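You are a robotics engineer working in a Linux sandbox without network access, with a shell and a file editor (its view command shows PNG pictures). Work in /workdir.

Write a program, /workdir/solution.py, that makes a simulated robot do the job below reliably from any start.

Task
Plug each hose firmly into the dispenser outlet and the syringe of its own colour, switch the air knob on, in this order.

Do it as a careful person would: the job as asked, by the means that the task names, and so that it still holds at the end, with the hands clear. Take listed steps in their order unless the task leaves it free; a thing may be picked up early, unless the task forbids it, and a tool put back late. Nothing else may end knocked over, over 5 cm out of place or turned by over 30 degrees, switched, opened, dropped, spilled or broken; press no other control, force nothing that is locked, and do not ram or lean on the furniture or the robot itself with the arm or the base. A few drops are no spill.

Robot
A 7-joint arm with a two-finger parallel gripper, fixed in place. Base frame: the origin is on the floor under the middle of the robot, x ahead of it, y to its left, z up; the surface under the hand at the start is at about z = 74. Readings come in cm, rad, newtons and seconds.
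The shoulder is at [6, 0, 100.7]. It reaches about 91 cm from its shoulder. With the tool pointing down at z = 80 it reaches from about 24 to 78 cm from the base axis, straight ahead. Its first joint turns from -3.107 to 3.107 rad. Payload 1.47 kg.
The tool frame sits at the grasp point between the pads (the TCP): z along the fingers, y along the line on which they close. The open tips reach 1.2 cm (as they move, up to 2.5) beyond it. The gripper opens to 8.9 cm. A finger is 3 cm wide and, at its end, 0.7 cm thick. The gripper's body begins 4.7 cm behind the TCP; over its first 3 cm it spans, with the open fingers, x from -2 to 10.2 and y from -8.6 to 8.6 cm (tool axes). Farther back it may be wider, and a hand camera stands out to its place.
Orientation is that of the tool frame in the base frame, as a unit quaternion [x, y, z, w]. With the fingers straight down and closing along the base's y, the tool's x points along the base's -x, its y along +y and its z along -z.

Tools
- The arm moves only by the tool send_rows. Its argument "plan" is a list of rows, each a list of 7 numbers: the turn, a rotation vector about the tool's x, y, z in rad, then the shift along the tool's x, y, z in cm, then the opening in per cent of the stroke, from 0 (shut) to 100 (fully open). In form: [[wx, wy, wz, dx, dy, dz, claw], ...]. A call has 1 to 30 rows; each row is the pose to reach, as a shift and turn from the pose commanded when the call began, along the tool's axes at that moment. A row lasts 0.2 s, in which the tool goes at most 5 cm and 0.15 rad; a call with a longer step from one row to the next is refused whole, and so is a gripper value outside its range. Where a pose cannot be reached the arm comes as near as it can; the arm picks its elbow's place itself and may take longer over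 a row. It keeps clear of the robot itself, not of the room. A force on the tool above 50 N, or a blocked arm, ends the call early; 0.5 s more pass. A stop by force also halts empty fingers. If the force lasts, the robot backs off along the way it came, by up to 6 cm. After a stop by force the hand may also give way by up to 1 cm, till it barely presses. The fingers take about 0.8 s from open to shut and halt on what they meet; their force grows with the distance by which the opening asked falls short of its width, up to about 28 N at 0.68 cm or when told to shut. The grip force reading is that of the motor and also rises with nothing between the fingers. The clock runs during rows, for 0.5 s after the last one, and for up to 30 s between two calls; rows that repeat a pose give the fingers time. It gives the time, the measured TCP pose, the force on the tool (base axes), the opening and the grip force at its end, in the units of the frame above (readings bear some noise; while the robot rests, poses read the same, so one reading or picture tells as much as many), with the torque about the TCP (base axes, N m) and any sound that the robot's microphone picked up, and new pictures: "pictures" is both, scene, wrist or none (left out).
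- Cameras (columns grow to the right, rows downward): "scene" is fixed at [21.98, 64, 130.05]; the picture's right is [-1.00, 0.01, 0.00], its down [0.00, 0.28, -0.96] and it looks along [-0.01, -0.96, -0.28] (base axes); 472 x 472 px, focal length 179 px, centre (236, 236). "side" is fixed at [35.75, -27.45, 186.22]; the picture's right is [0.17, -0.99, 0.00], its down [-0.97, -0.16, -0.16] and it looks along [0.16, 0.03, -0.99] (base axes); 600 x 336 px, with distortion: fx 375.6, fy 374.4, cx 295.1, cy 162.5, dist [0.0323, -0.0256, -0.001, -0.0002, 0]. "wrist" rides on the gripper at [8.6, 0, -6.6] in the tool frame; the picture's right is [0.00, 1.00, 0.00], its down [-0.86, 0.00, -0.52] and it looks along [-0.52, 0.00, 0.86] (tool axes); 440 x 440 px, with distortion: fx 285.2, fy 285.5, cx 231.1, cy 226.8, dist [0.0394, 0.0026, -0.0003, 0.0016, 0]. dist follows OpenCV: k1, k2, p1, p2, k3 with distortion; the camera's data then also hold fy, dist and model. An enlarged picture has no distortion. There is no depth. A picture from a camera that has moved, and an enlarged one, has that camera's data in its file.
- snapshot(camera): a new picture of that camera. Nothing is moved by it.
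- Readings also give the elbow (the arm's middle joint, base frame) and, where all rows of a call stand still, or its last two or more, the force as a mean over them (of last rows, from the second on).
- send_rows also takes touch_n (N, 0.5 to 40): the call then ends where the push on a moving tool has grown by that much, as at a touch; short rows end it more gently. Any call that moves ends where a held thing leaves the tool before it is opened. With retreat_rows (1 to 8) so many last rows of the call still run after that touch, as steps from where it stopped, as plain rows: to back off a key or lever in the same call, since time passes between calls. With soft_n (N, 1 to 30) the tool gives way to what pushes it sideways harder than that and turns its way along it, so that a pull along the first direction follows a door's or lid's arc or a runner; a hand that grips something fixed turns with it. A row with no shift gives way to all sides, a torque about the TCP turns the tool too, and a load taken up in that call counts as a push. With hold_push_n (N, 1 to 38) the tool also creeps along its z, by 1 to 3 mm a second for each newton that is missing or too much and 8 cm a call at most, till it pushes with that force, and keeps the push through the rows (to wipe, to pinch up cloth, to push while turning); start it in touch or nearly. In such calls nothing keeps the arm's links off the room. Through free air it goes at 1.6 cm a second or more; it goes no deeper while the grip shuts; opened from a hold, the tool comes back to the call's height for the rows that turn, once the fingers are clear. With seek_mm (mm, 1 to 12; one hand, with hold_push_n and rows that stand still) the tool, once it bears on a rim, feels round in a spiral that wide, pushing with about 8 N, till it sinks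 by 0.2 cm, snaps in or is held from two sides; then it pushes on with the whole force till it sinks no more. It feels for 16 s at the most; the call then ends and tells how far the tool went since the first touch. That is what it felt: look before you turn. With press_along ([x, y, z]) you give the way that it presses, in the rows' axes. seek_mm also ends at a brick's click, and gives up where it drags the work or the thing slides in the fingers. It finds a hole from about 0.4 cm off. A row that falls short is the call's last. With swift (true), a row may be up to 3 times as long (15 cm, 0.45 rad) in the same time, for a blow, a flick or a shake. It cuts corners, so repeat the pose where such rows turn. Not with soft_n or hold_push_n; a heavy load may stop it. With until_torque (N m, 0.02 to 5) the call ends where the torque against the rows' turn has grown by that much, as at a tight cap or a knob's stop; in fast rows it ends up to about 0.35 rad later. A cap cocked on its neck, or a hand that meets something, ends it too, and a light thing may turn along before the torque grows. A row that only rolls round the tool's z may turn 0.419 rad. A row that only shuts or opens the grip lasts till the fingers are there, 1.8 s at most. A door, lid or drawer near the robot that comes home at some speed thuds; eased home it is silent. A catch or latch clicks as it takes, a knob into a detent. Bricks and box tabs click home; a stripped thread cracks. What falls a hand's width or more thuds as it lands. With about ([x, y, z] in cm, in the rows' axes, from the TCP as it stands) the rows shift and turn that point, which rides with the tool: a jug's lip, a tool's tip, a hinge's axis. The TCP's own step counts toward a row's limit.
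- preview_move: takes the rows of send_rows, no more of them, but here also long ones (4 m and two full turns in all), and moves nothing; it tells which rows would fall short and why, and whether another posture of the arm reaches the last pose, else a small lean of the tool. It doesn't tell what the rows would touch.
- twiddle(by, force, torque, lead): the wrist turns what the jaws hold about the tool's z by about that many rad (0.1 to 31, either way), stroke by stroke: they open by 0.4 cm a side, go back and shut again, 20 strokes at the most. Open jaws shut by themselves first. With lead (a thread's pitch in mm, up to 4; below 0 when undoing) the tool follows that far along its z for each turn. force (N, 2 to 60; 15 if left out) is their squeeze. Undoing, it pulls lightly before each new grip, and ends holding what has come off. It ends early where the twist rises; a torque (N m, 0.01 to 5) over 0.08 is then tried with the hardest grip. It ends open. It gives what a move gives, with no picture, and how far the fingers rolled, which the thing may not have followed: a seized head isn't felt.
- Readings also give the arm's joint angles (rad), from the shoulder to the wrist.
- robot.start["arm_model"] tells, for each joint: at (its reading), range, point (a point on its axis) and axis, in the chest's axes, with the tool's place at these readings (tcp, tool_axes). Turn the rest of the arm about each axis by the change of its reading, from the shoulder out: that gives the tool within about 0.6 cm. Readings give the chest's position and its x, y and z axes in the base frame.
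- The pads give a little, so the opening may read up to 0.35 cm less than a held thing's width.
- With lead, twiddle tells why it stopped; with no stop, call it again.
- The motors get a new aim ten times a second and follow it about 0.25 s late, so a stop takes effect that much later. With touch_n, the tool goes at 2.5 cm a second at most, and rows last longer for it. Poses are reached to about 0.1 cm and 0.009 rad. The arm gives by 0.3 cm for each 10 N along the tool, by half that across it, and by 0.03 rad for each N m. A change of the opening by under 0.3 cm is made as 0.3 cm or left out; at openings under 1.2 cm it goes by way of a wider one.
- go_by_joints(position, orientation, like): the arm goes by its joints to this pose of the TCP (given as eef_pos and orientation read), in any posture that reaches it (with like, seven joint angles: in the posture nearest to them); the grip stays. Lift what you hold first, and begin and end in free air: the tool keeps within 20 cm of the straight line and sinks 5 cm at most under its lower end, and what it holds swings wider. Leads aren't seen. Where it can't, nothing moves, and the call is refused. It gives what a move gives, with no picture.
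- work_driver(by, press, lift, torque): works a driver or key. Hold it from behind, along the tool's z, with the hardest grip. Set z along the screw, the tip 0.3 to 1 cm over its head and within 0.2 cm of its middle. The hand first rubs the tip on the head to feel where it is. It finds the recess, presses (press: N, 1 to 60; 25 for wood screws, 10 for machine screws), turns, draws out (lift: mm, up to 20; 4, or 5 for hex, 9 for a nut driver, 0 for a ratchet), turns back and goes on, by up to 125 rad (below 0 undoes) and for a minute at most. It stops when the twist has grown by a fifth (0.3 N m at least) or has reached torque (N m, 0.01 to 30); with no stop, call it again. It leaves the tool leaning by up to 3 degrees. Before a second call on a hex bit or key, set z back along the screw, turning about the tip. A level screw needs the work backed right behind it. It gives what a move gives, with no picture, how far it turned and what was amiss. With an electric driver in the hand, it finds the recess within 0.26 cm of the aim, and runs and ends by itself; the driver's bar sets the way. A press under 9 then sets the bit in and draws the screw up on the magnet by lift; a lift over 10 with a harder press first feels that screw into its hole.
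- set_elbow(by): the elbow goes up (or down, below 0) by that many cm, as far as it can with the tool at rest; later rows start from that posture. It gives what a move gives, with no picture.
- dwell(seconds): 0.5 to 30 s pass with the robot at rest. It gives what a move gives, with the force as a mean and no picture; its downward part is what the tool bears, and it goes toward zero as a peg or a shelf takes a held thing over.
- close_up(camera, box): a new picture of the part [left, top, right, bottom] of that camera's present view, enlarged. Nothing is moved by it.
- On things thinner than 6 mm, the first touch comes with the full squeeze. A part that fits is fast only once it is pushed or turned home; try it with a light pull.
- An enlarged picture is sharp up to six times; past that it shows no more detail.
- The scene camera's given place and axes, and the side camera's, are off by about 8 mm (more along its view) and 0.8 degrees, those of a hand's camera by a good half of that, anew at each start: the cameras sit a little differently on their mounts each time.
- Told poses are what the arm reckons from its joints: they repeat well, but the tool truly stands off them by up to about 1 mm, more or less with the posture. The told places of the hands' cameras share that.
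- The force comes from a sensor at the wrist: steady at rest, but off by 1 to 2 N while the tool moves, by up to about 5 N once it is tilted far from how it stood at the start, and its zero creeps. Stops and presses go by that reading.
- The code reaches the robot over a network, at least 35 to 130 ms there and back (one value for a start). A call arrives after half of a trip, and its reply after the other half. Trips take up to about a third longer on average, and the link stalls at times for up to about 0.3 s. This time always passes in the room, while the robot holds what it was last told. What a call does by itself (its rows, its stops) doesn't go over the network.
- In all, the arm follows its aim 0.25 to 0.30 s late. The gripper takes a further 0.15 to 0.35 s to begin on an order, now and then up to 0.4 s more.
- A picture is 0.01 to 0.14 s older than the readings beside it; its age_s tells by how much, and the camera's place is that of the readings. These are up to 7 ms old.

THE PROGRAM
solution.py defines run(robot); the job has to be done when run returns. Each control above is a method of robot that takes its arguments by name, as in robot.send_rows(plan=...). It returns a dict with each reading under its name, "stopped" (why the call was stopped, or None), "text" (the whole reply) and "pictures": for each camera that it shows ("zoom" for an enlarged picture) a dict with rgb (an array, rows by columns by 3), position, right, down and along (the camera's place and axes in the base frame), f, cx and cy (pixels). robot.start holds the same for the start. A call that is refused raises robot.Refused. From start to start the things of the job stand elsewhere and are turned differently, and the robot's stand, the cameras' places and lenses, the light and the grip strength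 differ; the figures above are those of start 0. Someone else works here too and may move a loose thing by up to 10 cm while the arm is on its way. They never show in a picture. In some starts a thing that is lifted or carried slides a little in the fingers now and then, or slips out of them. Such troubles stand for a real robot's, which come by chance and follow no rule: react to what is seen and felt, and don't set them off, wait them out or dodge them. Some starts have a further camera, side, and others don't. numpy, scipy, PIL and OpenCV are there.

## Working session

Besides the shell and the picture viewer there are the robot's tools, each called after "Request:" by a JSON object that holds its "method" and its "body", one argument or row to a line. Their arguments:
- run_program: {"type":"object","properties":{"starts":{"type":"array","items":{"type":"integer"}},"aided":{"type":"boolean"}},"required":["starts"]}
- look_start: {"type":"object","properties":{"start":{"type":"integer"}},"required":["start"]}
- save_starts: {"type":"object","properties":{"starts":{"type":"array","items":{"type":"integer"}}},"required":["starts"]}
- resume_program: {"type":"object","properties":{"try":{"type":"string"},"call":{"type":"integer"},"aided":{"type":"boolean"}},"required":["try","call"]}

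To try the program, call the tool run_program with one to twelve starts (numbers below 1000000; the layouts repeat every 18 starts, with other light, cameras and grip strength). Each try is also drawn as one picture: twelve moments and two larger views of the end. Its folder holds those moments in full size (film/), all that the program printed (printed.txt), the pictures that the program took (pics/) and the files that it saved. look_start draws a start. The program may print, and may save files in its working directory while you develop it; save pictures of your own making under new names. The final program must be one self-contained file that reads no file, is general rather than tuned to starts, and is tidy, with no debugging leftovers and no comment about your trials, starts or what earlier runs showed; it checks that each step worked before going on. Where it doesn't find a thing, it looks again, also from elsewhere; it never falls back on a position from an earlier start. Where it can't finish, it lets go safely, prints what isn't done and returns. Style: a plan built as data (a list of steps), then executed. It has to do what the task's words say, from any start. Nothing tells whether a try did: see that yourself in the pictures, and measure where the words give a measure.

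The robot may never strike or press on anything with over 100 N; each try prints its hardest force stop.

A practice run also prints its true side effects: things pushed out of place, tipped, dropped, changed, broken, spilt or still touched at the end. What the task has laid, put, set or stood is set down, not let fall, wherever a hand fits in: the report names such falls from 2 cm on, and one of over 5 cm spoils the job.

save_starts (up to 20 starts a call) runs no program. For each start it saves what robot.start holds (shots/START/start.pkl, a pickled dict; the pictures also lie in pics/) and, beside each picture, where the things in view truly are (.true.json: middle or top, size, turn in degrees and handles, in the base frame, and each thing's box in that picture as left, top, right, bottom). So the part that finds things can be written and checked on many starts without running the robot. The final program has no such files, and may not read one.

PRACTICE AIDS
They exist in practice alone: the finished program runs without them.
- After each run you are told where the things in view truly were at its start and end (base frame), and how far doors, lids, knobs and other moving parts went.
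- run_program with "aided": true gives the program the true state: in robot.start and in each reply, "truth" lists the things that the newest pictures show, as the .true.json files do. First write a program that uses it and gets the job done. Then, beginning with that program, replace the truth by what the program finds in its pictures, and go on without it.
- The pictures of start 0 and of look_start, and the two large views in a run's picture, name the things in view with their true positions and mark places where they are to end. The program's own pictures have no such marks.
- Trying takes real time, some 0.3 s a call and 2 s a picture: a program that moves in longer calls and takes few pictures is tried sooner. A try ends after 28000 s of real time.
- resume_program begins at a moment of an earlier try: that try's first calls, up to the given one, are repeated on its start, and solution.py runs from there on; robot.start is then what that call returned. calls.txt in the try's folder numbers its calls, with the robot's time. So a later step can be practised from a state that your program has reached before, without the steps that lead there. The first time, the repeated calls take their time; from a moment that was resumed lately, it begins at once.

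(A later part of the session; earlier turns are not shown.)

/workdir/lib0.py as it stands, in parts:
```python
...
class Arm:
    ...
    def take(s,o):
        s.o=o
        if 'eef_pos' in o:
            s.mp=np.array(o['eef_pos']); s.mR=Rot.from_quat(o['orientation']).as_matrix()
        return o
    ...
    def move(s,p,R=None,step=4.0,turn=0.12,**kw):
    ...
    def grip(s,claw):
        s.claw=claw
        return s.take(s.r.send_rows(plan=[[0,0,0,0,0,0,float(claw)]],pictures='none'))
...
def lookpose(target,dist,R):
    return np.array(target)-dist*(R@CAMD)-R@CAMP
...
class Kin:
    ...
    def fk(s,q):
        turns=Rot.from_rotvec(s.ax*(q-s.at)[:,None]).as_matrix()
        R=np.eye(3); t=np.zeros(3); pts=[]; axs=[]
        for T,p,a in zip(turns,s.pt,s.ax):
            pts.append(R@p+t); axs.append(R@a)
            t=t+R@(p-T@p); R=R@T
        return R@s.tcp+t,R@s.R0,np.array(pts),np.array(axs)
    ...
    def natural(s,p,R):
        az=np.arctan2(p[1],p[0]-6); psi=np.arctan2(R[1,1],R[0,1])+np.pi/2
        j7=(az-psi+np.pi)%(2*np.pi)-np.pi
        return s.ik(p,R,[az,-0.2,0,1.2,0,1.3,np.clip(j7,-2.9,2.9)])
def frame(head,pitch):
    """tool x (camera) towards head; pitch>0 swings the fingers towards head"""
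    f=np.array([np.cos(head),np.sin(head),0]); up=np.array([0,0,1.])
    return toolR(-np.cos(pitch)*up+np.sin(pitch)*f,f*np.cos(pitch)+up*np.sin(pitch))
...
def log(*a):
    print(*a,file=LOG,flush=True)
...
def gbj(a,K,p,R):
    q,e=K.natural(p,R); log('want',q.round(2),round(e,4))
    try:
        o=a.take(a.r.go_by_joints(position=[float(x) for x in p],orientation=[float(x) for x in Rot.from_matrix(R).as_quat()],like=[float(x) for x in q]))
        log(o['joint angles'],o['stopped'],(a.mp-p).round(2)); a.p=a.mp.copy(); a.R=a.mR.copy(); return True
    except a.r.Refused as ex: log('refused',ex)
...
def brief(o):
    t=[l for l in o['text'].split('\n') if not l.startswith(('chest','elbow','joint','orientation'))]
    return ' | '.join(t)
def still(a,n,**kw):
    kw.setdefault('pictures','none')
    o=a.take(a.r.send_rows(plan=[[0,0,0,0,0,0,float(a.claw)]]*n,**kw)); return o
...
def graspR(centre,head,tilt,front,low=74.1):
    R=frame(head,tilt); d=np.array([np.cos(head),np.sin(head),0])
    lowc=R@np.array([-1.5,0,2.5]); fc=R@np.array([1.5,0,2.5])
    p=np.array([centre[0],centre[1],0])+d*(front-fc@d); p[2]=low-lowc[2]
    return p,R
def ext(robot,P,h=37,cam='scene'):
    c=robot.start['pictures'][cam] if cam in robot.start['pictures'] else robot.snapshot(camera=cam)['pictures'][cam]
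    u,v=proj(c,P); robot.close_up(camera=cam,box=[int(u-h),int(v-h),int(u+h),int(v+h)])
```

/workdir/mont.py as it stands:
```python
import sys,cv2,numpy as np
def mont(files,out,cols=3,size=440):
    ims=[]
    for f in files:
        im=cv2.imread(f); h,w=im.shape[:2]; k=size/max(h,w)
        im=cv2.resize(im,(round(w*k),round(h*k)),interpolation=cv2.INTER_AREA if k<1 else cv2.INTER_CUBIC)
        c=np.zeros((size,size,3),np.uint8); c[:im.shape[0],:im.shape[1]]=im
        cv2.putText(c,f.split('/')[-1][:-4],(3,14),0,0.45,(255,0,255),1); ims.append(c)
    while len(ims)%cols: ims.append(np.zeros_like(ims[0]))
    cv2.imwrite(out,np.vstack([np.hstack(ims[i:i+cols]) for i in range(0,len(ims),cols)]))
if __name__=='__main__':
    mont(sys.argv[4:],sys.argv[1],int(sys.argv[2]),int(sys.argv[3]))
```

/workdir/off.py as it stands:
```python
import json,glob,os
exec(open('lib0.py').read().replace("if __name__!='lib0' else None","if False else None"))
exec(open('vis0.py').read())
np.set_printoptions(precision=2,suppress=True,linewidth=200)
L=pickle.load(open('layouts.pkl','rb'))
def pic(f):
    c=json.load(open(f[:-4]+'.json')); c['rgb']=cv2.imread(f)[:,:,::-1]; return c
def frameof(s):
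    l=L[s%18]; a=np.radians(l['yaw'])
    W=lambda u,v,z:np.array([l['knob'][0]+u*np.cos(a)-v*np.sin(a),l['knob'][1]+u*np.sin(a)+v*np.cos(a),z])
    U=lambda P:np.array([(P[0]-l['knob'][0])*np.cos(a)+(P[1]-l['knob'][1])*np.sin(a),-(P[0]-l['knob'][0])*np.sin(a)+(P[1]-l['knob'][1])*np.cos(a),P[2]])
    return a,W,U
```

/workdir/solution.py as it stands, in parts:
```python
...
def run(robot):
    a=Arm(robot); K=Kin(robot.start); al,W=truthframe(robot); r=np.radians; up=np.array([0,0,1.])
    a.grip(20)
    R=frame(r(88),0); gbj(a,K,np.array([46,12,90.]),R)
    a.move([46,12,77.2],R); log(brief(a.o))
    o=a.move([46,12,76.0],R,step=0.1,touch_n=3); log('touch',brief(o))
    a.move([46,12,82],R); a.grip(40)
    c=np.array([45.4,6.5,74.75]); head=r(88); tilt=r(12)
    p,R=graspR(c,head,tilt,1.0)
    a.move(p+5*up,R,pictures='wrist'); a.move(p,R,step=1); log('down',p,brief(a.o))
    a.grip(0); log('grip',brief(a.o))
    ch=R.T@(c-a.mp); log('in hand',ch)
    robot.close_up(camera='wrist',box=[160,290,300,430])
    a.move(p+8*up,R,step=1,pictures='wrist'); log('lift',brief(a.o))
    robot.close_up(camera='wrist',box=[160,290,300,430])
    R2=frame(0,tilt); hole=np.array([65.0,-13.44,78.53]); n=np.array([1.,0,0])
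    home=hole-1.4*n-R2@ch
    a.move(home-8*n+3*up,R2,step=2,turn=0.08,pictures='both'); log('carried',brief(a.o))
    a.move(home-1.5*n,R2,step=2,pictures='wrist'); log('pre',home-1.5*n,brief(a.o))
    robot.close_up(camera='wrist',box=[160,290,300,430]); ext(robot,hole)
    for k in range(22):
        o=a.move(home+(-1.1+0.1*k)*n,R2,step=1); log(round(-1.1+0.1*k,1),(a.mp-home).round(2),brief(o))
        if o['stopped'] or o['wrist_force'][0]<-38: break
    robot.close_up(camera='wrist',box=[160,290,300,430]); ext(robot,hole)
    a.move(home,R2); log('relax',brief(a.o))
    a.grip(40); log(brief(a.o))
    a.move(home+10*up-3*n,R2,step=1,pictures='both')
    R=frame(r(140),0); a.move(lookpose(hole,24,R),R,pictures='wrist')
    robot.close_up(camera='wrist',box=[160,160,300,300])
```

```bash
cd /workdir; sed -e 's/gripper_width/w/;s/grasp_force/g/;s/wrist_force/F/;s/ft_torque/T/;s/eef_pos/p/;s/clock/t/' runs/005_start0/log.txt | cut -c1-230; python3 mont.py v/a.png 5 350 $(ls runs/005_start0/pics/*.png | grep -v -e 000_ -e side)
```

```text
want [ 0.3  -0.09 -0.01  2.34 -0.    0.89 -1.24] 0.0
[0.22, -0.087, 0.07, 2.344, 0.01, 0.883, -1.251] None [-0.02  0.01 -0.02]
t: 7.9 | p: [45.99, 11.96, 77.21] | F: [-0.2, 0.1, -0.4] | T: [-0.01, -0.04, -0.01] | w: 1.76 | g: 0.0
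touch t: 10.3 | p: [45.99, 11.94, 76.56] | F: [-0.3, -0.1, 0.0] | T: [0.01, -0.05, 0.0] | w: 1.76 | g: 0.0 | stopped in row 9: the force on the tool changed by as much as was asked; the commanded pose now lies on the row's line, a
down [45.36555417  5.51360063 76.85723654] t: 15.5 | p: [45.37, 5.52, 76.85] | F: [-0.3, -0.2, 0.1] | T: [0.02, -0.06, 0.0] | w: 3.56 | g: 0.1
grip t: 16.9 | p: [45.36, 5.52, 76.85] | F: [-0.3, 0.0, -0.3] | mean force: [-0.26, -0.09, -0.11] | T: [0.01, -0.04, 0.01] | w: 1.67 | g: 28.2
in hand [0.52275163 0.00577413 2.25802954]
lift t: 19.3 | p: [45.38, 5.53, 84.89] | F: [-0.4, 0.0, -0.5] | T: [0.0, -0.07, 0.0] | w: 1.67 | g: 28.1
carried t: 24.1 | p: [54.64, -13.44, 83.7] | F: [-0.5, 0.2, -0.5] | T: [-0.04, -0.09, 0.0] | w: 1.73 | g: 27.9
pre [ 61.11920101 -13.43422587  80.63      ] t: 25.7 | p: [61.17, -13.38, 80.63] | F: [-0.3, 0.2, -0.3] | T: [-0.04, -0.06, 0.0] | w: 1.73 | g: 27.5
-1.1 [-1.07  0.08  0.05] t: 26.7 | p: [61.55, -13.35, 80.68] | F: [-0.6, -0.3, -0.3] | T: [0.05, -0.08, 0.02] | w: 1.73 | g: 27.5
-1.0 [-0.97  0.07  0.06] t: 27.7 | p: [61.65, -13.36, 80.69] | F: [-0.7, -0.1, -0.2] | T: [0.02, -0.1, 0.0] | w: 1.73 | g: 27.6
-0.9 [-0.88  0.06  0.02] t: 28.6 | p: [61.74, -13.37, 80.65] | F: [-0.5, 0.0, -0.3] | T: [-0.01, -0.07, 0.01] | w: 1.67 | g: 27.7
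-0.8 [-0.81 -0.04  0.02] t: 29.6 | p: [61.81, -13.47, 80.65] | F: [-1.6, -1.3, -0.1] | T: [-0.04, -0.02, -0.03] | w: 1.67 | g: 27.8
-0.7 [-0.78 -0.04  0.02] t: 30.6 | p: [61.84, -13.47, 80.65] | F: [-2.6, -1.8, 0.2] | T: [-0.05, -0.03, -0.05] | w: 1.67 | g: 28.1
-0.6 [-0.73  0.    0.03] t: 31.5 | p: [61.89, -13.43, 80.66] | F: [-3.8, -1.6, 0.5] | T: [-0.07, -0.02, -0.06] | w: 1.67 | g: 28.2
-0.5 [-0.65 -0.02  0.02] t: 32.5 | p: [61.97, -13.45, 80.65] | F: [-6.6, -1.4, 1.7] | T: [-0.04, -0.03, -0.04] | w: 1.67 | g: 28.1
-0.4 [-0.63 -0.02  0.02] t: 33.4 | p: [61.99, -13.45, 80.65] | F: [-7.5, -1.1, 2.2] | T: [-0.06, 0.01, -0.04] | w: 1.67 | g: 27.7
-0.3 [-0.58 -0.02  0.01] t: 34.4 | p: [62.04, -13.45, 80.64] | F: [-9.0, -1.0, 2.8] | T: [-0.02, 0.03, -0.02] | w: 1.67 | g: 28.1
-0.2 [-0.56 -0.02  0.01] t: 35.3 | p: [62.06, -13.45, 80.64] | F: [-10.2, -0.8, 3.2] | T: [-0.03, 0.03, -0.02] | w: 1.67 | g: 27.9
-0.1 [-0.55 -0.02  0.02] t: 36.3 | p: [62.07, -13.45, 80.65] | F: [-12.7, -0.3, 4.5] | T: [-0.03, 0.07, -0.01] | w: 1.67 | g: 27.8
0.0 [-0.42 -0.03  0.04] t: 37.2 | p: [62.2, -13.46, 80.67] | F: [-12.9, -0.7, 4.8] | T: [0.03, 0.06, 0.01] | w: 1.67 | g: 27.9
0.1 [-0.4  -0.04  0.05] t: 38.2 | p: [62.22, -13.47, 80.68] | F: [-14.6, 0.0, 5.4] | T: [-0.03, 0.11, 0.0] | w: 1.67 | g: 28.3
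0.2 [-0.37 -0.04  0.05] t: 39.1 | p: [62.25, -13.47, 80.68] | F: [-16.9, 0.1, 6.1] | T: [0.01, 0.06, 0.02] | w: 1.67 | g: 27.7
0.3 [-0.35 -0.05  0.01] t: 40.1 | p: [62.27, -13.48, 80.64] | F: [-18.8, 0.2, 7.1] | T: [0.03, 0.09, 0.02] | w: 1.67 | g: 27.7
0.4 [-0.35 -0.04  0.  ] t: 41.0 | p: [62.27, -13.47, 80.63] | F: [-19.3, 0.3, 7.2] | T: [0.04, 0.1, 0.02] | w: 1.67 | g: 27.8
0.5 [-0.24 -0.04 -0.18] t: 42.0 | p: [62.38, -13.47, 80.45] | F: [-17.4, -0.3, 4.0] | T: [0.0, 0.14, 0.03] | w: 1.67 | g: 28.0
0.6 [-0.23 -0.04 -0.18] t: 42.9 | p: [62.39, -13.47, 80.45] | F: [-19.7, 0.4, 4.8] | T: [-0.02, 0.15, 0.02] | w: 1.67 | g: 28.7
0.7 [-0.23 -0.04 -0.17] t: 43.9 | p: [62.39, -13.47, 80.46] | F: [-22.3, 0.6, 6.0] | T: [0.01, 0.14, 0.03] | w: 1.67 | g: 28.3
0.8 [-0.22 -0.04 -0.17] t: 44.8 | p: [62.4, -13.47, 80.46] | F: [-24.7, 1.1, 7.0] | T: [0.0, 0.17, 0.03] | w: 1.67 | g: 27.8
0.9 [-0.21 -0.04 -0.16] t: 45.8 | p: [62.41, -13.47, 80.47] | F: [-27.2, 1.4, 7.9] | T: [0.03, 0.19, 0.05] | w: 1.67 | g: 27.9
1.0 [-0.2  -0.02 -0.18] t: 46.7 | p: [62.42, -13.45, 80.45] | F: [-28.6, 1.7, 8.6] | T: [0.01, 0.27, 0.05] | w: 1.67 | g: 27.8
relax t: 47.8 | p: [62.38, -13.44, 80.4] | F: [-5.8, -1.8, -1.5] | T: [-0.04, 0.11, 0.0] | w: 1.67 | g: 27.9
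t: 49.6 | p: [62.38, -13.44, 80.41] | F: [-0.3, 0.0, -0.2] | mean force: [-0.75, -0.16, -0.21] | T: [-0.01, -0.05, 0.02] | w: 3.56 | g: 0.1
```

View /workdir/v/a.png

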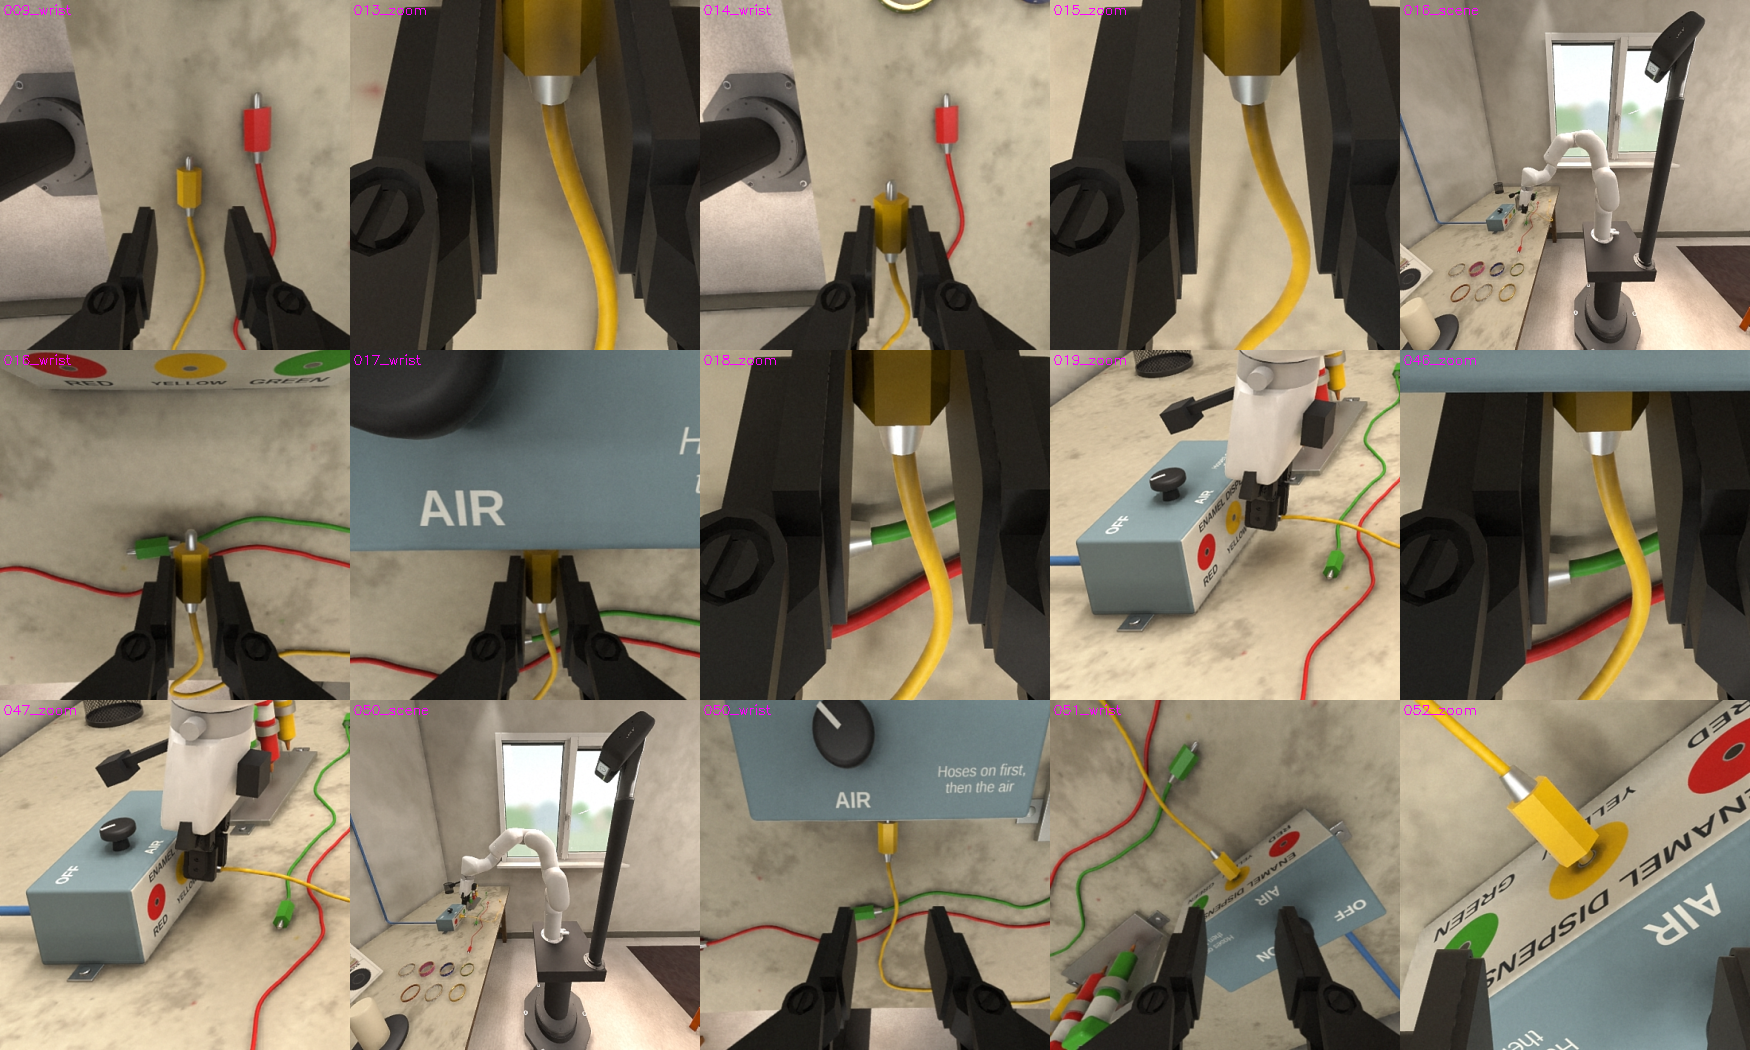

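```bash
cd /workdir; sed -n 14,20p runs/005_start0/calls.txt; sed -i "s/'joint','orientation'))\]/'joint'))]/; s/    return ' | '.join(t)/    return ' | '.join(t).replace('gripper_width','w').replace('grasp_force','g').replace('wrist_force','F').replace('ft_torque','T').replace('eef_pos','p').replace('clock','t').replace('orientation','q')/" lib0.py
cat lib0.py > solution.py; cat >> solution.py <<'E'
def run(robot):
    a=Arm(robot); a.claw=0; r=np.radians; up=np.array([0,0,1.])
    log(list(robot.start), brief(a.o))
    hole=np.array([65.0,-13.44,78.53]); n=np.array([1.,0,0]); R2=frame(0,r(12)); p0=a.mp.copy()
    for F in (8,15,20,25,30,35,38):
        o=still(a,8,hold_push_n=F,press_along=[float(x) for x in a.R.T@n]); log(F,brief(o))
    a.p=a.mp.copy(); a.R=a.mR.copy()
    o=a.move(a.p-0.6*n); log('relax',brief(a.o))
    a.grip(40); log(brief(a.o))
    a.move(p0+10*up-3*n,R2,step=1)
    R=frame(r(120),-0.2); a.move(lookpose(hole,24,R),R)
    robot.close_up(camera='wrist',box=[180,180,280,280])
E
```

```text
14 25.7 s send_rows
15 25.7 s close_up
16 25.8 s close_up
17 26.7 s send_rows
18 27.7 s send_rows
19 28.6 s send_rows
20 29.6 s send_rows
```

Request:
{"method": "resume_program", "body": {
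  "try": "005_start0",
  "call": 14
}}

```text
start 0: the program ran to its end; ended at 51 s after 12 calls; force stops 0; side effects: none; picture: runs/006_start0/film.png
truly, at the start (base frame, cm): yellow hose middle [44.5, -17.7, 74.3]; yellow hose plug middle [45.4, 6.5, 74.7], turned -2.0 degrees; yellow hose plug middle [43.7, -41.9, 74.7], turned 178.0 degrees; green hose middle [57.1, -34.7, 74.3]; green hose plug middle [53.9, -10.6, 74.7], turned 8.0 degrees; green hose plug middle [60.4, -58.6, 74.7], turned -172.0 degrees; red hose middle [51.7, -13.8, 74.3]; red hose plug middle [50.0, 10.3, 74.7], turned 4.0 degrees; red hose plug middle [53.3, -38.0, 74.7], turned -176.0 degrees; air knob middle [69.6, -11.1, 84.2], turned to 0.0 degrees (shut 0.0, open 90.0); green bangle middle [47.0, 20.4, 74.4], turned 143.0 degrees; wide blue bangle middle [55.7, 20.4, 74.7], turned 124.0 degrees
truly, at the end (base frame, cm): yellow hose middle [45.9, -21.4, 75.0]; yellow hose plug middle [63.3, -13.5, 78.3], turned -80.0 degrees; yellow hose plug middle [43.6, -41.8, 74.7], turned -165.0 degrees; green hose middle [57.1, -34.7, 74.3]; green hose plug middle [53.9, -10.6, 74.7], turned 8.0 degrees; green hose plug middle [60.4, -58.6, 74.7], turned -172.0 degrees; red hose middle [51.7, -13.8, 74.3]; red hose plug middle [50.0, 10.3, 74.7], turned 4.0 degrees; red hose plug middle [53.3, -38.0, 74.7], turned -176.0 degrees; air knob middle [69.6, -11.1, 84.2], turned to 0.0 degrees (shut 0.0, open 90.0); wide pink bangle middle [64.4, 20.4, 75.0], turned 107.0 degrees; wide blue bangle middle [55.7, 20.4, 74.7], turned 124.0 degrees; white bangle middle [73.1, 20.4, 74.4], turned 128.0 degrees; green bangle middle [47.0, 20.4, 74.4], turned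 143.0 degrees; red bangle middle [64.4, 29.2, 74.4], turned 144.0 degrees; white bangle middle [55.7, 29.2, 74.4], turned 113.0 degrees
truly, parts that move: air knob turns from 0 (shut) to 90 (open) degrees: 0 at the start, 0 to 0 on the way, 0 at the end
```

```bash
cd /workdir; cat runs/006_start0/log.txt | cut -c1-400; python3 mont.py v/a.png 2 600 $(ls runs/006_start0/pics/*zoom.png|tail -1) runs/005_start0/pics/047_zoom.png
```

```text
['stopped', 'text', 'clock', 'eef_pos', 'orientation', 'wrist_force', 'ft_torque', 'gripper_width', 'grasp_force', 'joint angles', 'elbow', "joints allow a turn about the tool's z of", 'chest position', 'chest axes', 'pictures', 'arm_model'] t: 25.7 | p: [61.16, -13.35, 80.66] | q: [0.995, 0.001, 0.104, 0.002] | F: [-0.3, 0.2, -0.3] | T: [-0.04, -0.06, 0.0] | w: 1.73 | g: 28.0
8 t: 27.9 | p: [62.03, -13.45, 80.64] | q: [0.995, -0.001, 0.101, 0.001] | F: [-7.2, -0.3, 2.5] | mean force: [-5.36, -0.07, 1.87] | T: [0.01, -0.04, 0.0] | w: 1.67 | g: 28.3
15 t: 30.0 | p: [62.23, -13.46, 80.67] | q: [0.995, -0.001, 0.098, 0.0] | F: [-16.3, 1.0, 6.9] | mean force: [-13.91, 0.78, 5.63] | T: [0.06, 0.13, 0.05] | w: 1.67 | g: 28.0
20 t: 32.1 | p: [62.38, -13.47, 80.45] | q: [0.996, -0.001, 0.093, 0.0] | F: [-19.2, 1.3, 5.2] | mean force: [-18.53, 1.18, 5.57] | T: [0.0, 0.19, 0.06] | w: 1.67 | g: 28.3
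25 t: 34.3 | p: [62.39, -13.47, 80.46] | q: [0.996, 0.0, 0.091, -0.001] | F: [-23.9, 2.1, 7.1] | mean force: [-24.58, 2.02, 7.48] | T: [0.03, 0.26, 0.07] | w: 1.67 | g: 27.7
30 t: 36.5 | p: [62.44, -13.46, 80.45] | q: [0.996, 0.0, 0.089, -0.001] | F: [-28.2, 2.8, 9.5] | mean force: [-29.27, 2.86, 9.64] | T: [0.05, 0.36, 0.08] | w: 1.67 | g: 27.9
35 t: 38.6 | p: [62.58, -13.46, 80.39] | q: [0.996, 0.0, 0.084, -0.002] | F: [-35.5, 3.7, 11.4] | mean force: [-33.95, 3.51, 11.3] | T: [0.03, 0.46, 0.11] | w: 1.67 | g: 27.7
38 t: 40.8 | p: [62.9, -13.48, 80.26] | q: [0.997, 0.001, 0.083, -0.002] | F: [-34.7, 3.4, 9.9] | mean force: [-36.14, 3.69, 11.2] | T: [0.02, 0.5, 0.18] | w: 1.67 | g: 27.6
relax t: 41.7 | p: [62.88, -13.47, 80.23] | q: [0.996, 0.001, 0.088, 0.0] | F: [-21.9, 1.6, 4.1] | T: [-0.01, 0.35, 0.11] | w: 1.67 | g: 28.4
t: 43.3 | p: [62.88, -13.48, 80.24] | q: [0.996, 0.002, 0.086, 0.0] | F: [-0.5, 0.0, -0.2] | mean force: [-0.5, 0.1, -0.29] | T: [-0.01, -0.07, 0.01] | w: 3.51 | g: 0.0
```

View /workdir/v/a.png

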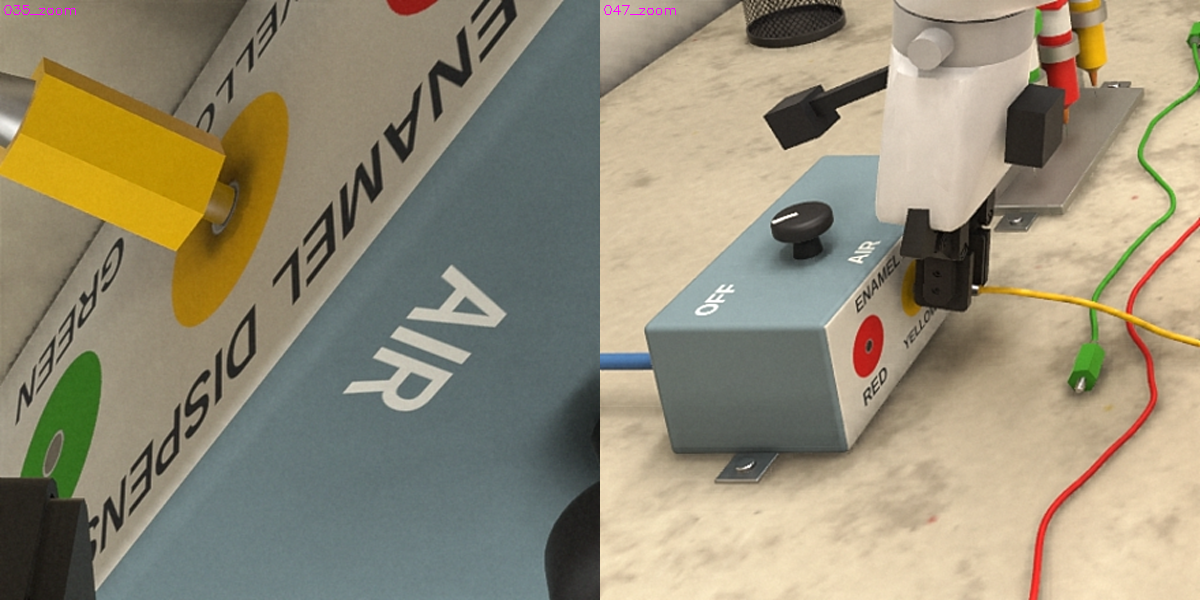

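```bash
cd /workdir; cat lib0.py > solution.py; cat >> solution.py <<'E'
def run(robot):
    a=Arm(robot); a.claw=0; r=np.radians; up=np.array([0,0,1.])
    hole=np.array([65.0,-13.44,78.53]); n=np.array([1.,0,0]); R2=frame(0,r(12)); p0=np.array([61.12,-13.44,80.63])
    a.p=p0.copy(); a.R=R2
    for x,dz in ((62.2,0),(62.6,0.1),(63.0,0.2),(63.4,0.3),(63.8,0.4)):
        log('--- push to',x)
        for xx in np.arange(x-0.4,x+0.01,0.2):
            o=a.move([xx,-13.44,80.63+dz],step=0.2); log(round(xx,2),brief(o))
        for xx in (62.3,62.1,61.9,61.7,61.5,61.3,61.1,60.9,60.6,60.3,60.0):
            if xx>=x: continue
            o=a.move([xx,-13.44,80.63],step=0.2); log('   pull',xx,brief(o))
            if a.mp[0]<61.6: break
E
```

```text
(no output)
```

Request:
{"method": "resume_program", "body": {
  "try": "005_start0",
  "call": 14
}}

```text
start 0: the program ran to its end; ended at 76 s after 39 calls; force stops 0; side effects: hose yellow a is still touched; picture: runs/007_start0/film.png
truly, at the start (base frame, cm): yellow hose middle [44.5, -17.7, 74.3]; yellow hose plug middle [45.4, 6.5, 74.7], turned -2.0 degrees; yellow hose plug middle [43.7, -41.9, 74.7], turned 178.0 degrees; green hose middle [57.1, -34.7, 74.3]; green hose plug middle [53.9, -10.6, 74.7], turned 8.0 degrees; green hose plug middle [60.4, -58.6, 74.7], turned -172.0 degrees; red hose middle [51.7, -13.8, 74.3]; red hose plug middle [50.0, 10.3, 74.7], turned 4.0 degrees; red hose plug middle [53.3, -38.0, 74.7], turned -176.0 degrees; air knob middle [69.6, -11.1, 84.2], turned to 0.0 degrees (shut 0.0, open 90.0); green bangle middle [47.0, 20.4, 74.4], turned 143.0 degrees; wide blue bangle middle [55.7, 20.4, 74.7], turned 124.0 degrees
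truly, at the end (base frame, cm): yellow hose middle [45.4, -21.4, 75.2]; yellow hose plug middle [62.3, -13.4, 78.3], turned -89.0 degrees; yellow hose plug middle [43.6, -41.8, 74.7], turned -165.0 degrees; green hose middle [57.1, -34.7, 74.3]; green hose plug middle [53.9, -10.6, 74.7], turned 8.0 degrees; green hose plug middle [60.4, -58.6, 74.7], turned -172.0 degrees; red hose middle [51.7, -13.8, 74.3]; red hose plug middle [50.0, 10.3, 74.7], turned 4.0 degrees; red hose plug middle [53.3, -38.0, 74.7], turned -176.0 degrees; air knob middle [69.6, -11.1, 84.2], turned to 0.0 degrees (shut 0.0, open 90.0); wide pink bangle middle [64.4, 20.4, 75.0], turned 107.0 degrees; wide blue bangle middle [55.7, 20.4, 74.7], turned 124.0 degrees; white bangle middle [73.1, 20.4, 74.4], turned 128.0 degrees; green bangle middle [47.0, 20.4, 74.4], turned 143.0 degrees; red bangle middle [64.4, 29.2, 74.4], turned 144.0 degrees; white bangle middle [55.7, 29.2, 74.4], turned 113.0 degrees
truly, parts that move: air knob turns from 0 (shut) to 90 (open) degrees: 0 at the start, 0 to 0 on the way, 0 at the end
```

```bash
cd /workdir; cat runs/007_start0/log.txt | sed 's/t: [0-9.]* | //; s/| w: .* | g: [0-9.]*//' | cut -c1-200
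```

```text
--- push to 62.2
61.8 p: [61.79, -13.44, 80.64] | q: [0.995, 0.0, 0.103, 0.002] | F: [-1.3, -1.2, -0.4] | T: [-0.03, -0.03, -0.03] 
62.0 p: [61.89, -13.44, 80.65] | q: [0.995, 0.0, 0.103, 0.002] | F: [-3.4, -1.7, 0.5] | T: [-0.05, -0.03, -0.05] 
62.2 p: [61.96, -13.46, 80.65] | q: [0.995, -0.001, 0.101, 0.002] | F: [-6.9, -1.3, 2.4] | T: [-0.02, 0.04, -0.03] 
   pull 62.1 p: [61.96, -13.46, 80.65] | q: [0.995, -0.001, 0.102, 0.002] | F: [-5.6, -1.3, 1.6] | T: [-0.05, -0.03, -0.04] 
   pull 61.9 p: [61.94, -13.45, 80.65] | q: [0.995, -0.001, 0.104, 0.003] | F: [-1.2, -2.3, -0.4] | T: [-0.07, -0.05, -0.07] 
   pull 61.7 p: [61.74, -13.31, 80.65] | q: [0.995, 0.001, 0.104, 0.002] | F: [-0.4, -0.5, -0.3] | T: [0.07, -0.06, 0.03] 
   pull 61.5 p: [61.55, -13.37, 80.66] | q: [0.995, 0.001, 0.104, 0.002] | F: [-0.3, -0.1, -0.3] | T: [0.02, -0.04, 0.01] 
--- push to 62.6
62.2 p: [61.97, -13.45, 80.67] | q: [0.995, 0.0, 0.1, 0.002] | F: [-6.0, -0.8, 0.6] | T: [-0.01, 0.03, -0.01] 
62.4 p: [62.07, -13.46, 80.66] | q: [0.995, 0.0, 0.099, 0.001] | F: [-8.7, -0.1, 1.9] | T: [-0.02, 0.07, 0.01] 
62.6 p: [62.1, -13.47, 80.67] | q: [0.995, 0.0, 0.098, 0.001] | F: [-13.4, 0.6, 4.1] | T: [-0.02, 0.12, 0.03] 
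   pull 62.3 p: [62.08, -13.46, 80.65] | q: [0.995, 0.0, 0.101, 0.001] | F: [-7.7, -0.3, 2.7] | T: [-0.01, 0.04, 0.0] 
   pull 62.1 p: [62.07, -13.46, 80.64] | q: [0.995, 0.0, 0.103, 0.002] | F: [-2.9, -0.9, 0.7] | T: [-0.04, -0.01, -0.03] 
   pull 61.9 p: [61.91, -13.44, 80.65] | q: [0.995, -0.001, 0.104, 0.003] | F: [-1.0, -2.3, -0.4] | T: [-0.06, 0.0, -0.06] 
   pull 61.7 p: [61.78, -13.43, 80.66] | q: [0.995, -0.001, 0.104, 0.003] | F: [-0.3, -2.3, -0.7] | T: [-0.1, 0.0, -0.08] 
   pull 61.5 p: [61.57, -13.35, 80.67] | q: [0.995, 0.001, 0.104, 0.002] | F: [-0.4, 0.1, -0.2] | T: [-0.02, -0.05, 0.01] 
--- push to 63.0
62.6 p: [62.08, -13.47, 80.67] | q: [0.995, 0.0, 0.097, 0.001] | F: [-12.2, 0.0, 2.6] | T: [0.05, 0.15, 0.02] 
62.8 p: [62.22, -13.45, 80.69] | q: [0.995, 0.0, 0.096, 0.0] | F: [-14.4, 0.2, 3.3] | T: [0.05, 0.14, 0.03] 
63.0 p: [62.25, -13.45, 80.69] | q: [0.995, 0.0, 0.095, 0.0] | F: [-16.1, 0.9, 4.0] | T: [-0.01, 0.17, 0.03] 
   pull 62.3 p: [62.22, -13.45, 80.65] | q: [0.995, 0.0, 0.102, 0.002] | F: [-5.5, -0.5, 1.6] | T: [-0.03, 0.01, -0.01] 
   pull 62.1 p: [62.21, -13.44, 80.64] | q: [0.995, 0.0, 0.104, 0.003] | F: [-0.7, -2.3, -0.5] | T: [-0.04, -0.05, -0.06] 
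   pull 61.9 p: [62.19, -13.42, 80.63] | q: [0.994, -0.001, 0.105, 0.003] | F: [3.8, -3.0, -2.5] | T: [-0.11, -0.11, -0.1] 
   pull 61.7 p: [61.77, -13.31, 80.67] | q: [0.995, 0.002, 0.104, 0.001] | F: [-0.4, -0.1, -0.3] | T: [0.01, -0.07, 0.01] 
   pull 61.5 p: [61.51, -13.34, 80.63] | q: [0.995, 0.001, 0.104, 0.002] | F: [-0.4, -0.2, -0.5] | T: [0.03, -0.07, 0.02] 
--- push to 63.4
63.0 p: [62.23, -13.45, 80.75] | q: [0.996, 0.0, 0.094, 0.0] | F: [-16.6, 0.9, 3.9] | T: [0.02, 0.15, 0.03] 
63.2 p: [62.32, -13.45, 80.75] | q: [0.996, 0.0, 0.092, 0.0] | F: [-20.9, 1.5, 5.4] | T: [0.05, 0.2, 0.05] 
63.4 p: [62.37, -13.46, 80.72] | q: [0.996, 0.0, 0.092, -0.001] | F: [-23.9, 2.0, 6.3] | T: [0.04, 0.23, 0.06] 
   pull 62.3 p: [62.3, -13.45, 80.62] | q: [0.995, 0.0, 0.104, 0.003] | F: [-1.0, -2.1, -0.8] | T: [-0.06, -0.08, -0.06] 
   pull 62.1 p: [62.28, -13.44, 80.62] | q: [0.994, 0.0, 0.105, 0.003] | F: [3.6, -3.2, -1.9] | T: [-0.09, -0.08, -0.1] 
   pull 61.9 p: [62.17, -13.44, 80.62] | q: [0.994, -0.001, 0.106, 0.004] | F: [4.5, -3.1, -2.8] | T: [-0.12, -0.11, -0.12] 
   pull 61.7 p: [61.7, -13.34, 80.67] | q: [0.995, 0.001, 0.104, 0.001] | F: [-0.4, 0.1, -0.4] | T: [-0.01, -0.07, 0.0] 
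   pull 61.5 p: [61.56, -13.38, 80.65] | q: [0.995, 0.001, 0.104, 0.002] | F: [-0.3, -0.1, 0.0] | T: [0.02, -0.04, 0.02] 
--- push to 63.8
63.4 p: [62.36, -13.43, 80.76] | q: [0.996, -0.001, 0.091, -0.001] | F: [-23.1, 2.0, 5.1] | T: [0.03, 0.25, 0.06] 
63.6 p: [62.58, -13.55, 80.65] | q: [0.996, -0.001, 0.089, 0.0] | F: [-21.6, 1.1, 3.9] | T: [-0.02, 0.31, 0.04] 
63.8 p: [62.74, -13.52, 80.62] | q: [0.996, -0.002, 0.089, 0.0] | F: [-21.2, 0.7, 3.2] | T: [0.0, 0.33, 0.03] 
   pull 62.3 p: [62.67, -13.51, 80.6] | q: [0.994, 0.0, 0.105, 0.003] | F: [7.2, -2.9, -5.3] | T: [-0.07, -0.01, -0.08] 
   pull 62.1 p: [62.65, -13.51, 80.63] | q: [0.994, 0.0, 0.107, 0.003] | F: [11.1, -3.7, -6.7] | T: [-0.04, -0.05, -0.1] 
   pull 61.9 p: [62.59, -13.48, 80.67] | q: [0.994, 0.0, 0.111, 0.004] | F: [13.6, -4.0, -6.5] | T: [-0.03, -0.15, -0.1] 
   pull 61.7 p: [62.48, -13.5, 80.79] | q: [0.994, 0.0, 0.112, 0.004] | F: [15.5, -4.1, -6.4] | T: [-0.04, -0.19, -0.11] 
   pull 61.5 p: [61.52, -13.35, 80.62] | q: [0.995, 0.001, 0.104, 0.002] | F: [-0.5, 0.0, -0.4] | T: [0.0, -0.09, 0.01] 
```

```bash
cd /workdir; cat > t7.py <<'E'
exec(open('off.py').read())
import re
d=pickle.load(open('shots/0/start.pkl','rb')); K=Kin(d)
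R2=frame(0,np.radians(12)); q,e=K.natural(np.array([62.2,-13.44,80.63]),R2); print(q)
P,Q,pts,axs=K.fk(q); J=np.vstack([np.cross(axs,P-pts).T/100,axs.T])
A=[];b=[];dz=0
for l in open('runs/007_start0/log.txt'):
    if l.startswith('---'): dz={62.2:0,62.6:0.1,63.0:0.2,63.4:0.3,63.8:0.4}[float(l.split()[-1])]; continue
    pull='pull' in l; x=float(l.split()[1 if pull else 0]); g=lambda k:np.array(eval(re.search(r'\b'+k+r': (\[.*?\])',l).group(1)))
    cmd=np.array([x,-13.44,80.63+(0 if pull else dz)]); w=np.r_[g('F')-[-.35,0,-.3],g('T')-[0,-.06,0]]
    de=np.r_[(g('p')-cmd)/100,Rot.from_matrix(Rot.from_quat(g('q')).as_matrix()@R2.T).as_rotvec()]
    W=np.array([1,1,1,.3,.3,.3]); A.append(W[:,None]*J*(J.T@w)); b.append(W*de)
A=np.vstack(A);b=np.concatenate(b)
from scipy.optimize import nnls
c,_=nnls(A,b); print(c*1000,1/np.maximum(c,1e-9),np.std((A@c-b).reshape(-1,6),0)*100)
for pat in ([1500,1500,1000,1000,1000,800,800],[1]*7,[50,50,32,32,32,20,20]):
    a=A@(1/np.array(pat)); k=(a@b)/(a@a); print(np.array(pat)/k,np.std((a*k-b).reshape(-1,6),0)*100)
E
python3 t7.py
```

```text
[-0.27  0.45  0.03  2.    0.08  0.49 -0.31]
[ 0.    0.    1.57  0.44 16.82  5.76  0.  ] [1.00e+09 1.00e+09 6.38e+02 2.27e+03 5.95e+01 1.74e+02 1.00e+09] [0.15 0.07 0.11 0.02 0.07 0.06]
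[1033.27 1033.27  688.85  688.85  688.85  551.08  551.08] [0.17 0.06 0.15 0.03 0.08 0.03]
[718.84 718.84 718.84 718.84 718.84 718.84 718.84] [0.19 0.06 0.15 0.03 0.1  0.03]
[1129.14 1129.14  722.65  722.65  722.65  451.65  451.65] [0.16 0.06 0.15 0.02 0.07 0.03]
```

```bash
cd /workdir; cat >> lib0.py <<'E'
STIFF=np.array([1030,1030,690,690,690,550,550.])
def push(a,K,tip,n,Rt,forces,zero):
    """tip: pin tip in tool frame"""
    p0=None
    for F in forces:
        o=a.o; q=np.array(o['joint angles']); P,Q,pts,axs=K.fk(q)
        J=np.vstack([np.cross(axs,P-pts).T/100,axs.T]); C=(J/STIFF)@J.T
        f=np.array(o.get('mean force',o['wrist_force']))-zero; df=-F*n-f; r=a.mR@tip
        d=-C@np.r_[df,np.cross(r/100,df)]
        dth=0.7*Rot.from_matrix(Rt@a.mR.T).as_rotvec()
        p=a.p+100*d[:3]-np.cross(dth,r); R=Rot.from_rotvec(d[3:]+dth).as_matrix()@a.R
        rows=a.rows(p,R); rows=rows+[rows[-1]]*2
        o=a.take(a.r.send_rows(plan=[[float(x) for x in r] for r in rows],pictures='none')); a.p,a.R=p,R
        yield F,np.array(o.get('mean force',o['wrist_force']))-zero,a.mp+a.mR@tip
        if o['stopped']: log(o['text']); a.p=a.mp.copy(); a.R=a.mR.copy(); return
def plugin(a,K,hole,n,R,ch,dp,maxF=30):
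    tip=ch+2.25*dp
    pre=hole-0.4*n-R@tip
    a.move(pre-1.5*n,R,step=2,turn=0.08); a.move(pre,R,step=0.5,pictures='wrist'); a.r.close_up(camera='wrist',box=[170,200,290,320]); ext(a.r,hole)
    a.move(a.p+pre-a.mp); zero=np.array(still(a,3)['mean force']); log('pre',(a.mp-pre).round(2),zero)
    a.move(a.p+0.5*n,step=0.3)
    for F,f,t in push(a,K,tip,n,R,[2,4,6]+list(range(9,maxF+1,3))+[10,0],zero):
        log(F,f.round(1),(t-hole).round(2),np.degrees(Rot.from_matrix(R@a.mR.T).as_rotvec()).round(1),a.o['ft_torque'],a.o['gripper_width'],[l for l in a.o['text'].split('\n') if 'click' in l or 'sound' in l or 'hear' in l])
    a.r.close_up(camera='wrist',box=[170,200,290,320]); ext(a.r,hole)
    a.grip(35); a.move(a.p-a.R[:,2]*6,step=1,pictures='wrist')
E
cat lib0.py > solution.py; cat >> solution.py <<'E'
def run(robot):
    a=Arm(robot); K=Kin(robot.start); r=np.radians; up=np.array([0,0,1.])
    def pick(c,head,tilt,front):
        p,R=graspR(c,head,tilt,front,74.12); a.grip(40)
        gbj(a,K,p+14*up,R); a.move(p+3*up,R); a.move(p,R,step=1); log('down',p,brief(a.o))
        a.grip(0); log('grip',brief(a.o))
        ch=R.T@(c-a.mp); log('in hand',ch)
        a.move(p+8*up,R,step=1); robot.close_up(camera='wrist',box=[170,210,290,330])
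        return ch,np.array([np.cos(tilt),0,np.sin(tilt)])
    ch,dp=pick(np.array([45.4,6.5,74.75]),r(88),r(12),1.1)
    hole=np.array([65.0,-13.44,78.53]); n=np.array([1.,0,0]); R=frame(0,r(12))
    a.move(hole-8*n+4*up,R,step=2,turn=0.08)
    plugin(a,K,hole,n,R,ch,dp)
    a.move(a.p+14*up); R=frame(r(120),-0.2); a.move(lookpose(hole,24,R),R)
    robot.close_up(camera='wrist',box=[180,180,280,280])
    R=frame(r(-90),0.5); a.move(a.p+10*up); gbj(a,K,np.array([44,-36,100.]),R)
    tr=robot.snapshot(camera='wrist')['truth']; t=min([t for t in tr if t['name']=='yellow hose plug'],key=lambda t:t['centre'][1]); log(t)
    c=np.array(t['centre'][:2]+[74.75]); ch,dp=pick(c,r(t['yaw']+90),r(45),1.2)
    hole=np.array([65.05,-45.09,88.45]); R=frame(r(-135),r(-45))
    a.move([50,-38,92],step=2)
    a.move(hole+6*up+[-5,0,0],R,step=2,turn=0.08,pictures='both'); log(a.o['text'])
    plugin(a,K,hole,-up,R,ch,dp)
    a.move(a.p+8*up,pictures='both'); ext(robot,hole)
E
```

```text
(no output)
```

Request:
{"method": "run_program", "body": {
  "starts": [0],
  "aided": true
}}

```text
start 0: the program ran to its end; ended at 88 s after 66 calls; force stops 0; side effects: none; picture: runs/008_start0/film.png
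truly, at the start (base frame, cm): yellow hose middle [44.5, -17.7, 74.3]; yellow hose plug middle [45.4, 6.5, 74.7], turned -2.0 degrees; yellow hose plug middle [43.7, -41.9, 74.7], turned 178.0 degrees; green hose middle [57.1, -34.7, 74.3]; green hose plug middle [53.9, -10.6, 74.7], turned 8.0 degrees; green hose plug middle [60.4, -58.6, 74.7], turned -172.0 degrees; red hose middle [51.7, -13.8, 74.3]; red hose plug middle [50.0, 10.3, 74.7], turned 4.0 degrees; red hose plug middle [53.3, -38.0, 74.7], turned -176.0 degrees; air knob middle [69.6, -11.1, 84.2], turned to 0.0 degrees (shut 0.0, open 90.0); green bangle middle [47.0, 20.4, 74.4], turned 143.0 degrees; wide blue bangle middle [55.7, 20.4, 74.7], turned 124.0 degrees
truly, at the end (base frame, cm): yellow hose middle [53.4, -25.2, 75.5]; yellow hose plug middle [63.3, -13.5, 78.5], turned -92.0 degrees; yellow hose plug middle [62.5, -43.2, 75.8], turned 170.0 degrees; green hose middle [57.1, -34.7, 74.3]; green hose plug middle [53.9, -10.6, 74.7], turned 8.0 degrees; green hose plug middle [60.4, -58.6, 74.7], turned -172.0 degrees; red hose middle [51.6, -13.8, 74.3]; red hose plug middle [50.0, 10.3, 74.7], turned 4.0 degrees; red hose plug middle [53.3, -38.0, 74.7], turned -176.0 degrees; air knob middle [69.6, -11.1, 84.2], turned to 0.0 degrees (shut 0.0, open 90.0)
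truly, parts that move: air knob turns from 0 (shut) to 90 (open) degrees: 0 at the start, 0 to 0 on the way, 0 at the end
STOPPED clock: 86.3
eef_pos: [60.01, -45.16, 90.82]
orientation: [-0.359, 0.851, 0.151, 0.352]
wrist_force: [0.0, -0.3, 0.2]
ft_torque: [-0.01, -0.03, 0.08]
gripper_width: 3.08
grasp_force: 0.1
joint angles: [-1.07, 1.145, 0.396, 0.654, 0.422, 1.482, 1.401]
elbow: [21.48, -24.2, 108.41]
joints allow a turn about the tool's z of: [1.745, -4.712]
the wrist leant on something, up to 20 N
chest position: [-0.01, 0.01, 100.7]
chest axes: [[1.0, 0.0, 0.0001], [0.0, 1.0, -0.0001], [-0.0001, 0.0001, 1.0]]
stops so far: 2
stopped in row 3: the arm was blocked; the commanded pose is now the measured one
```

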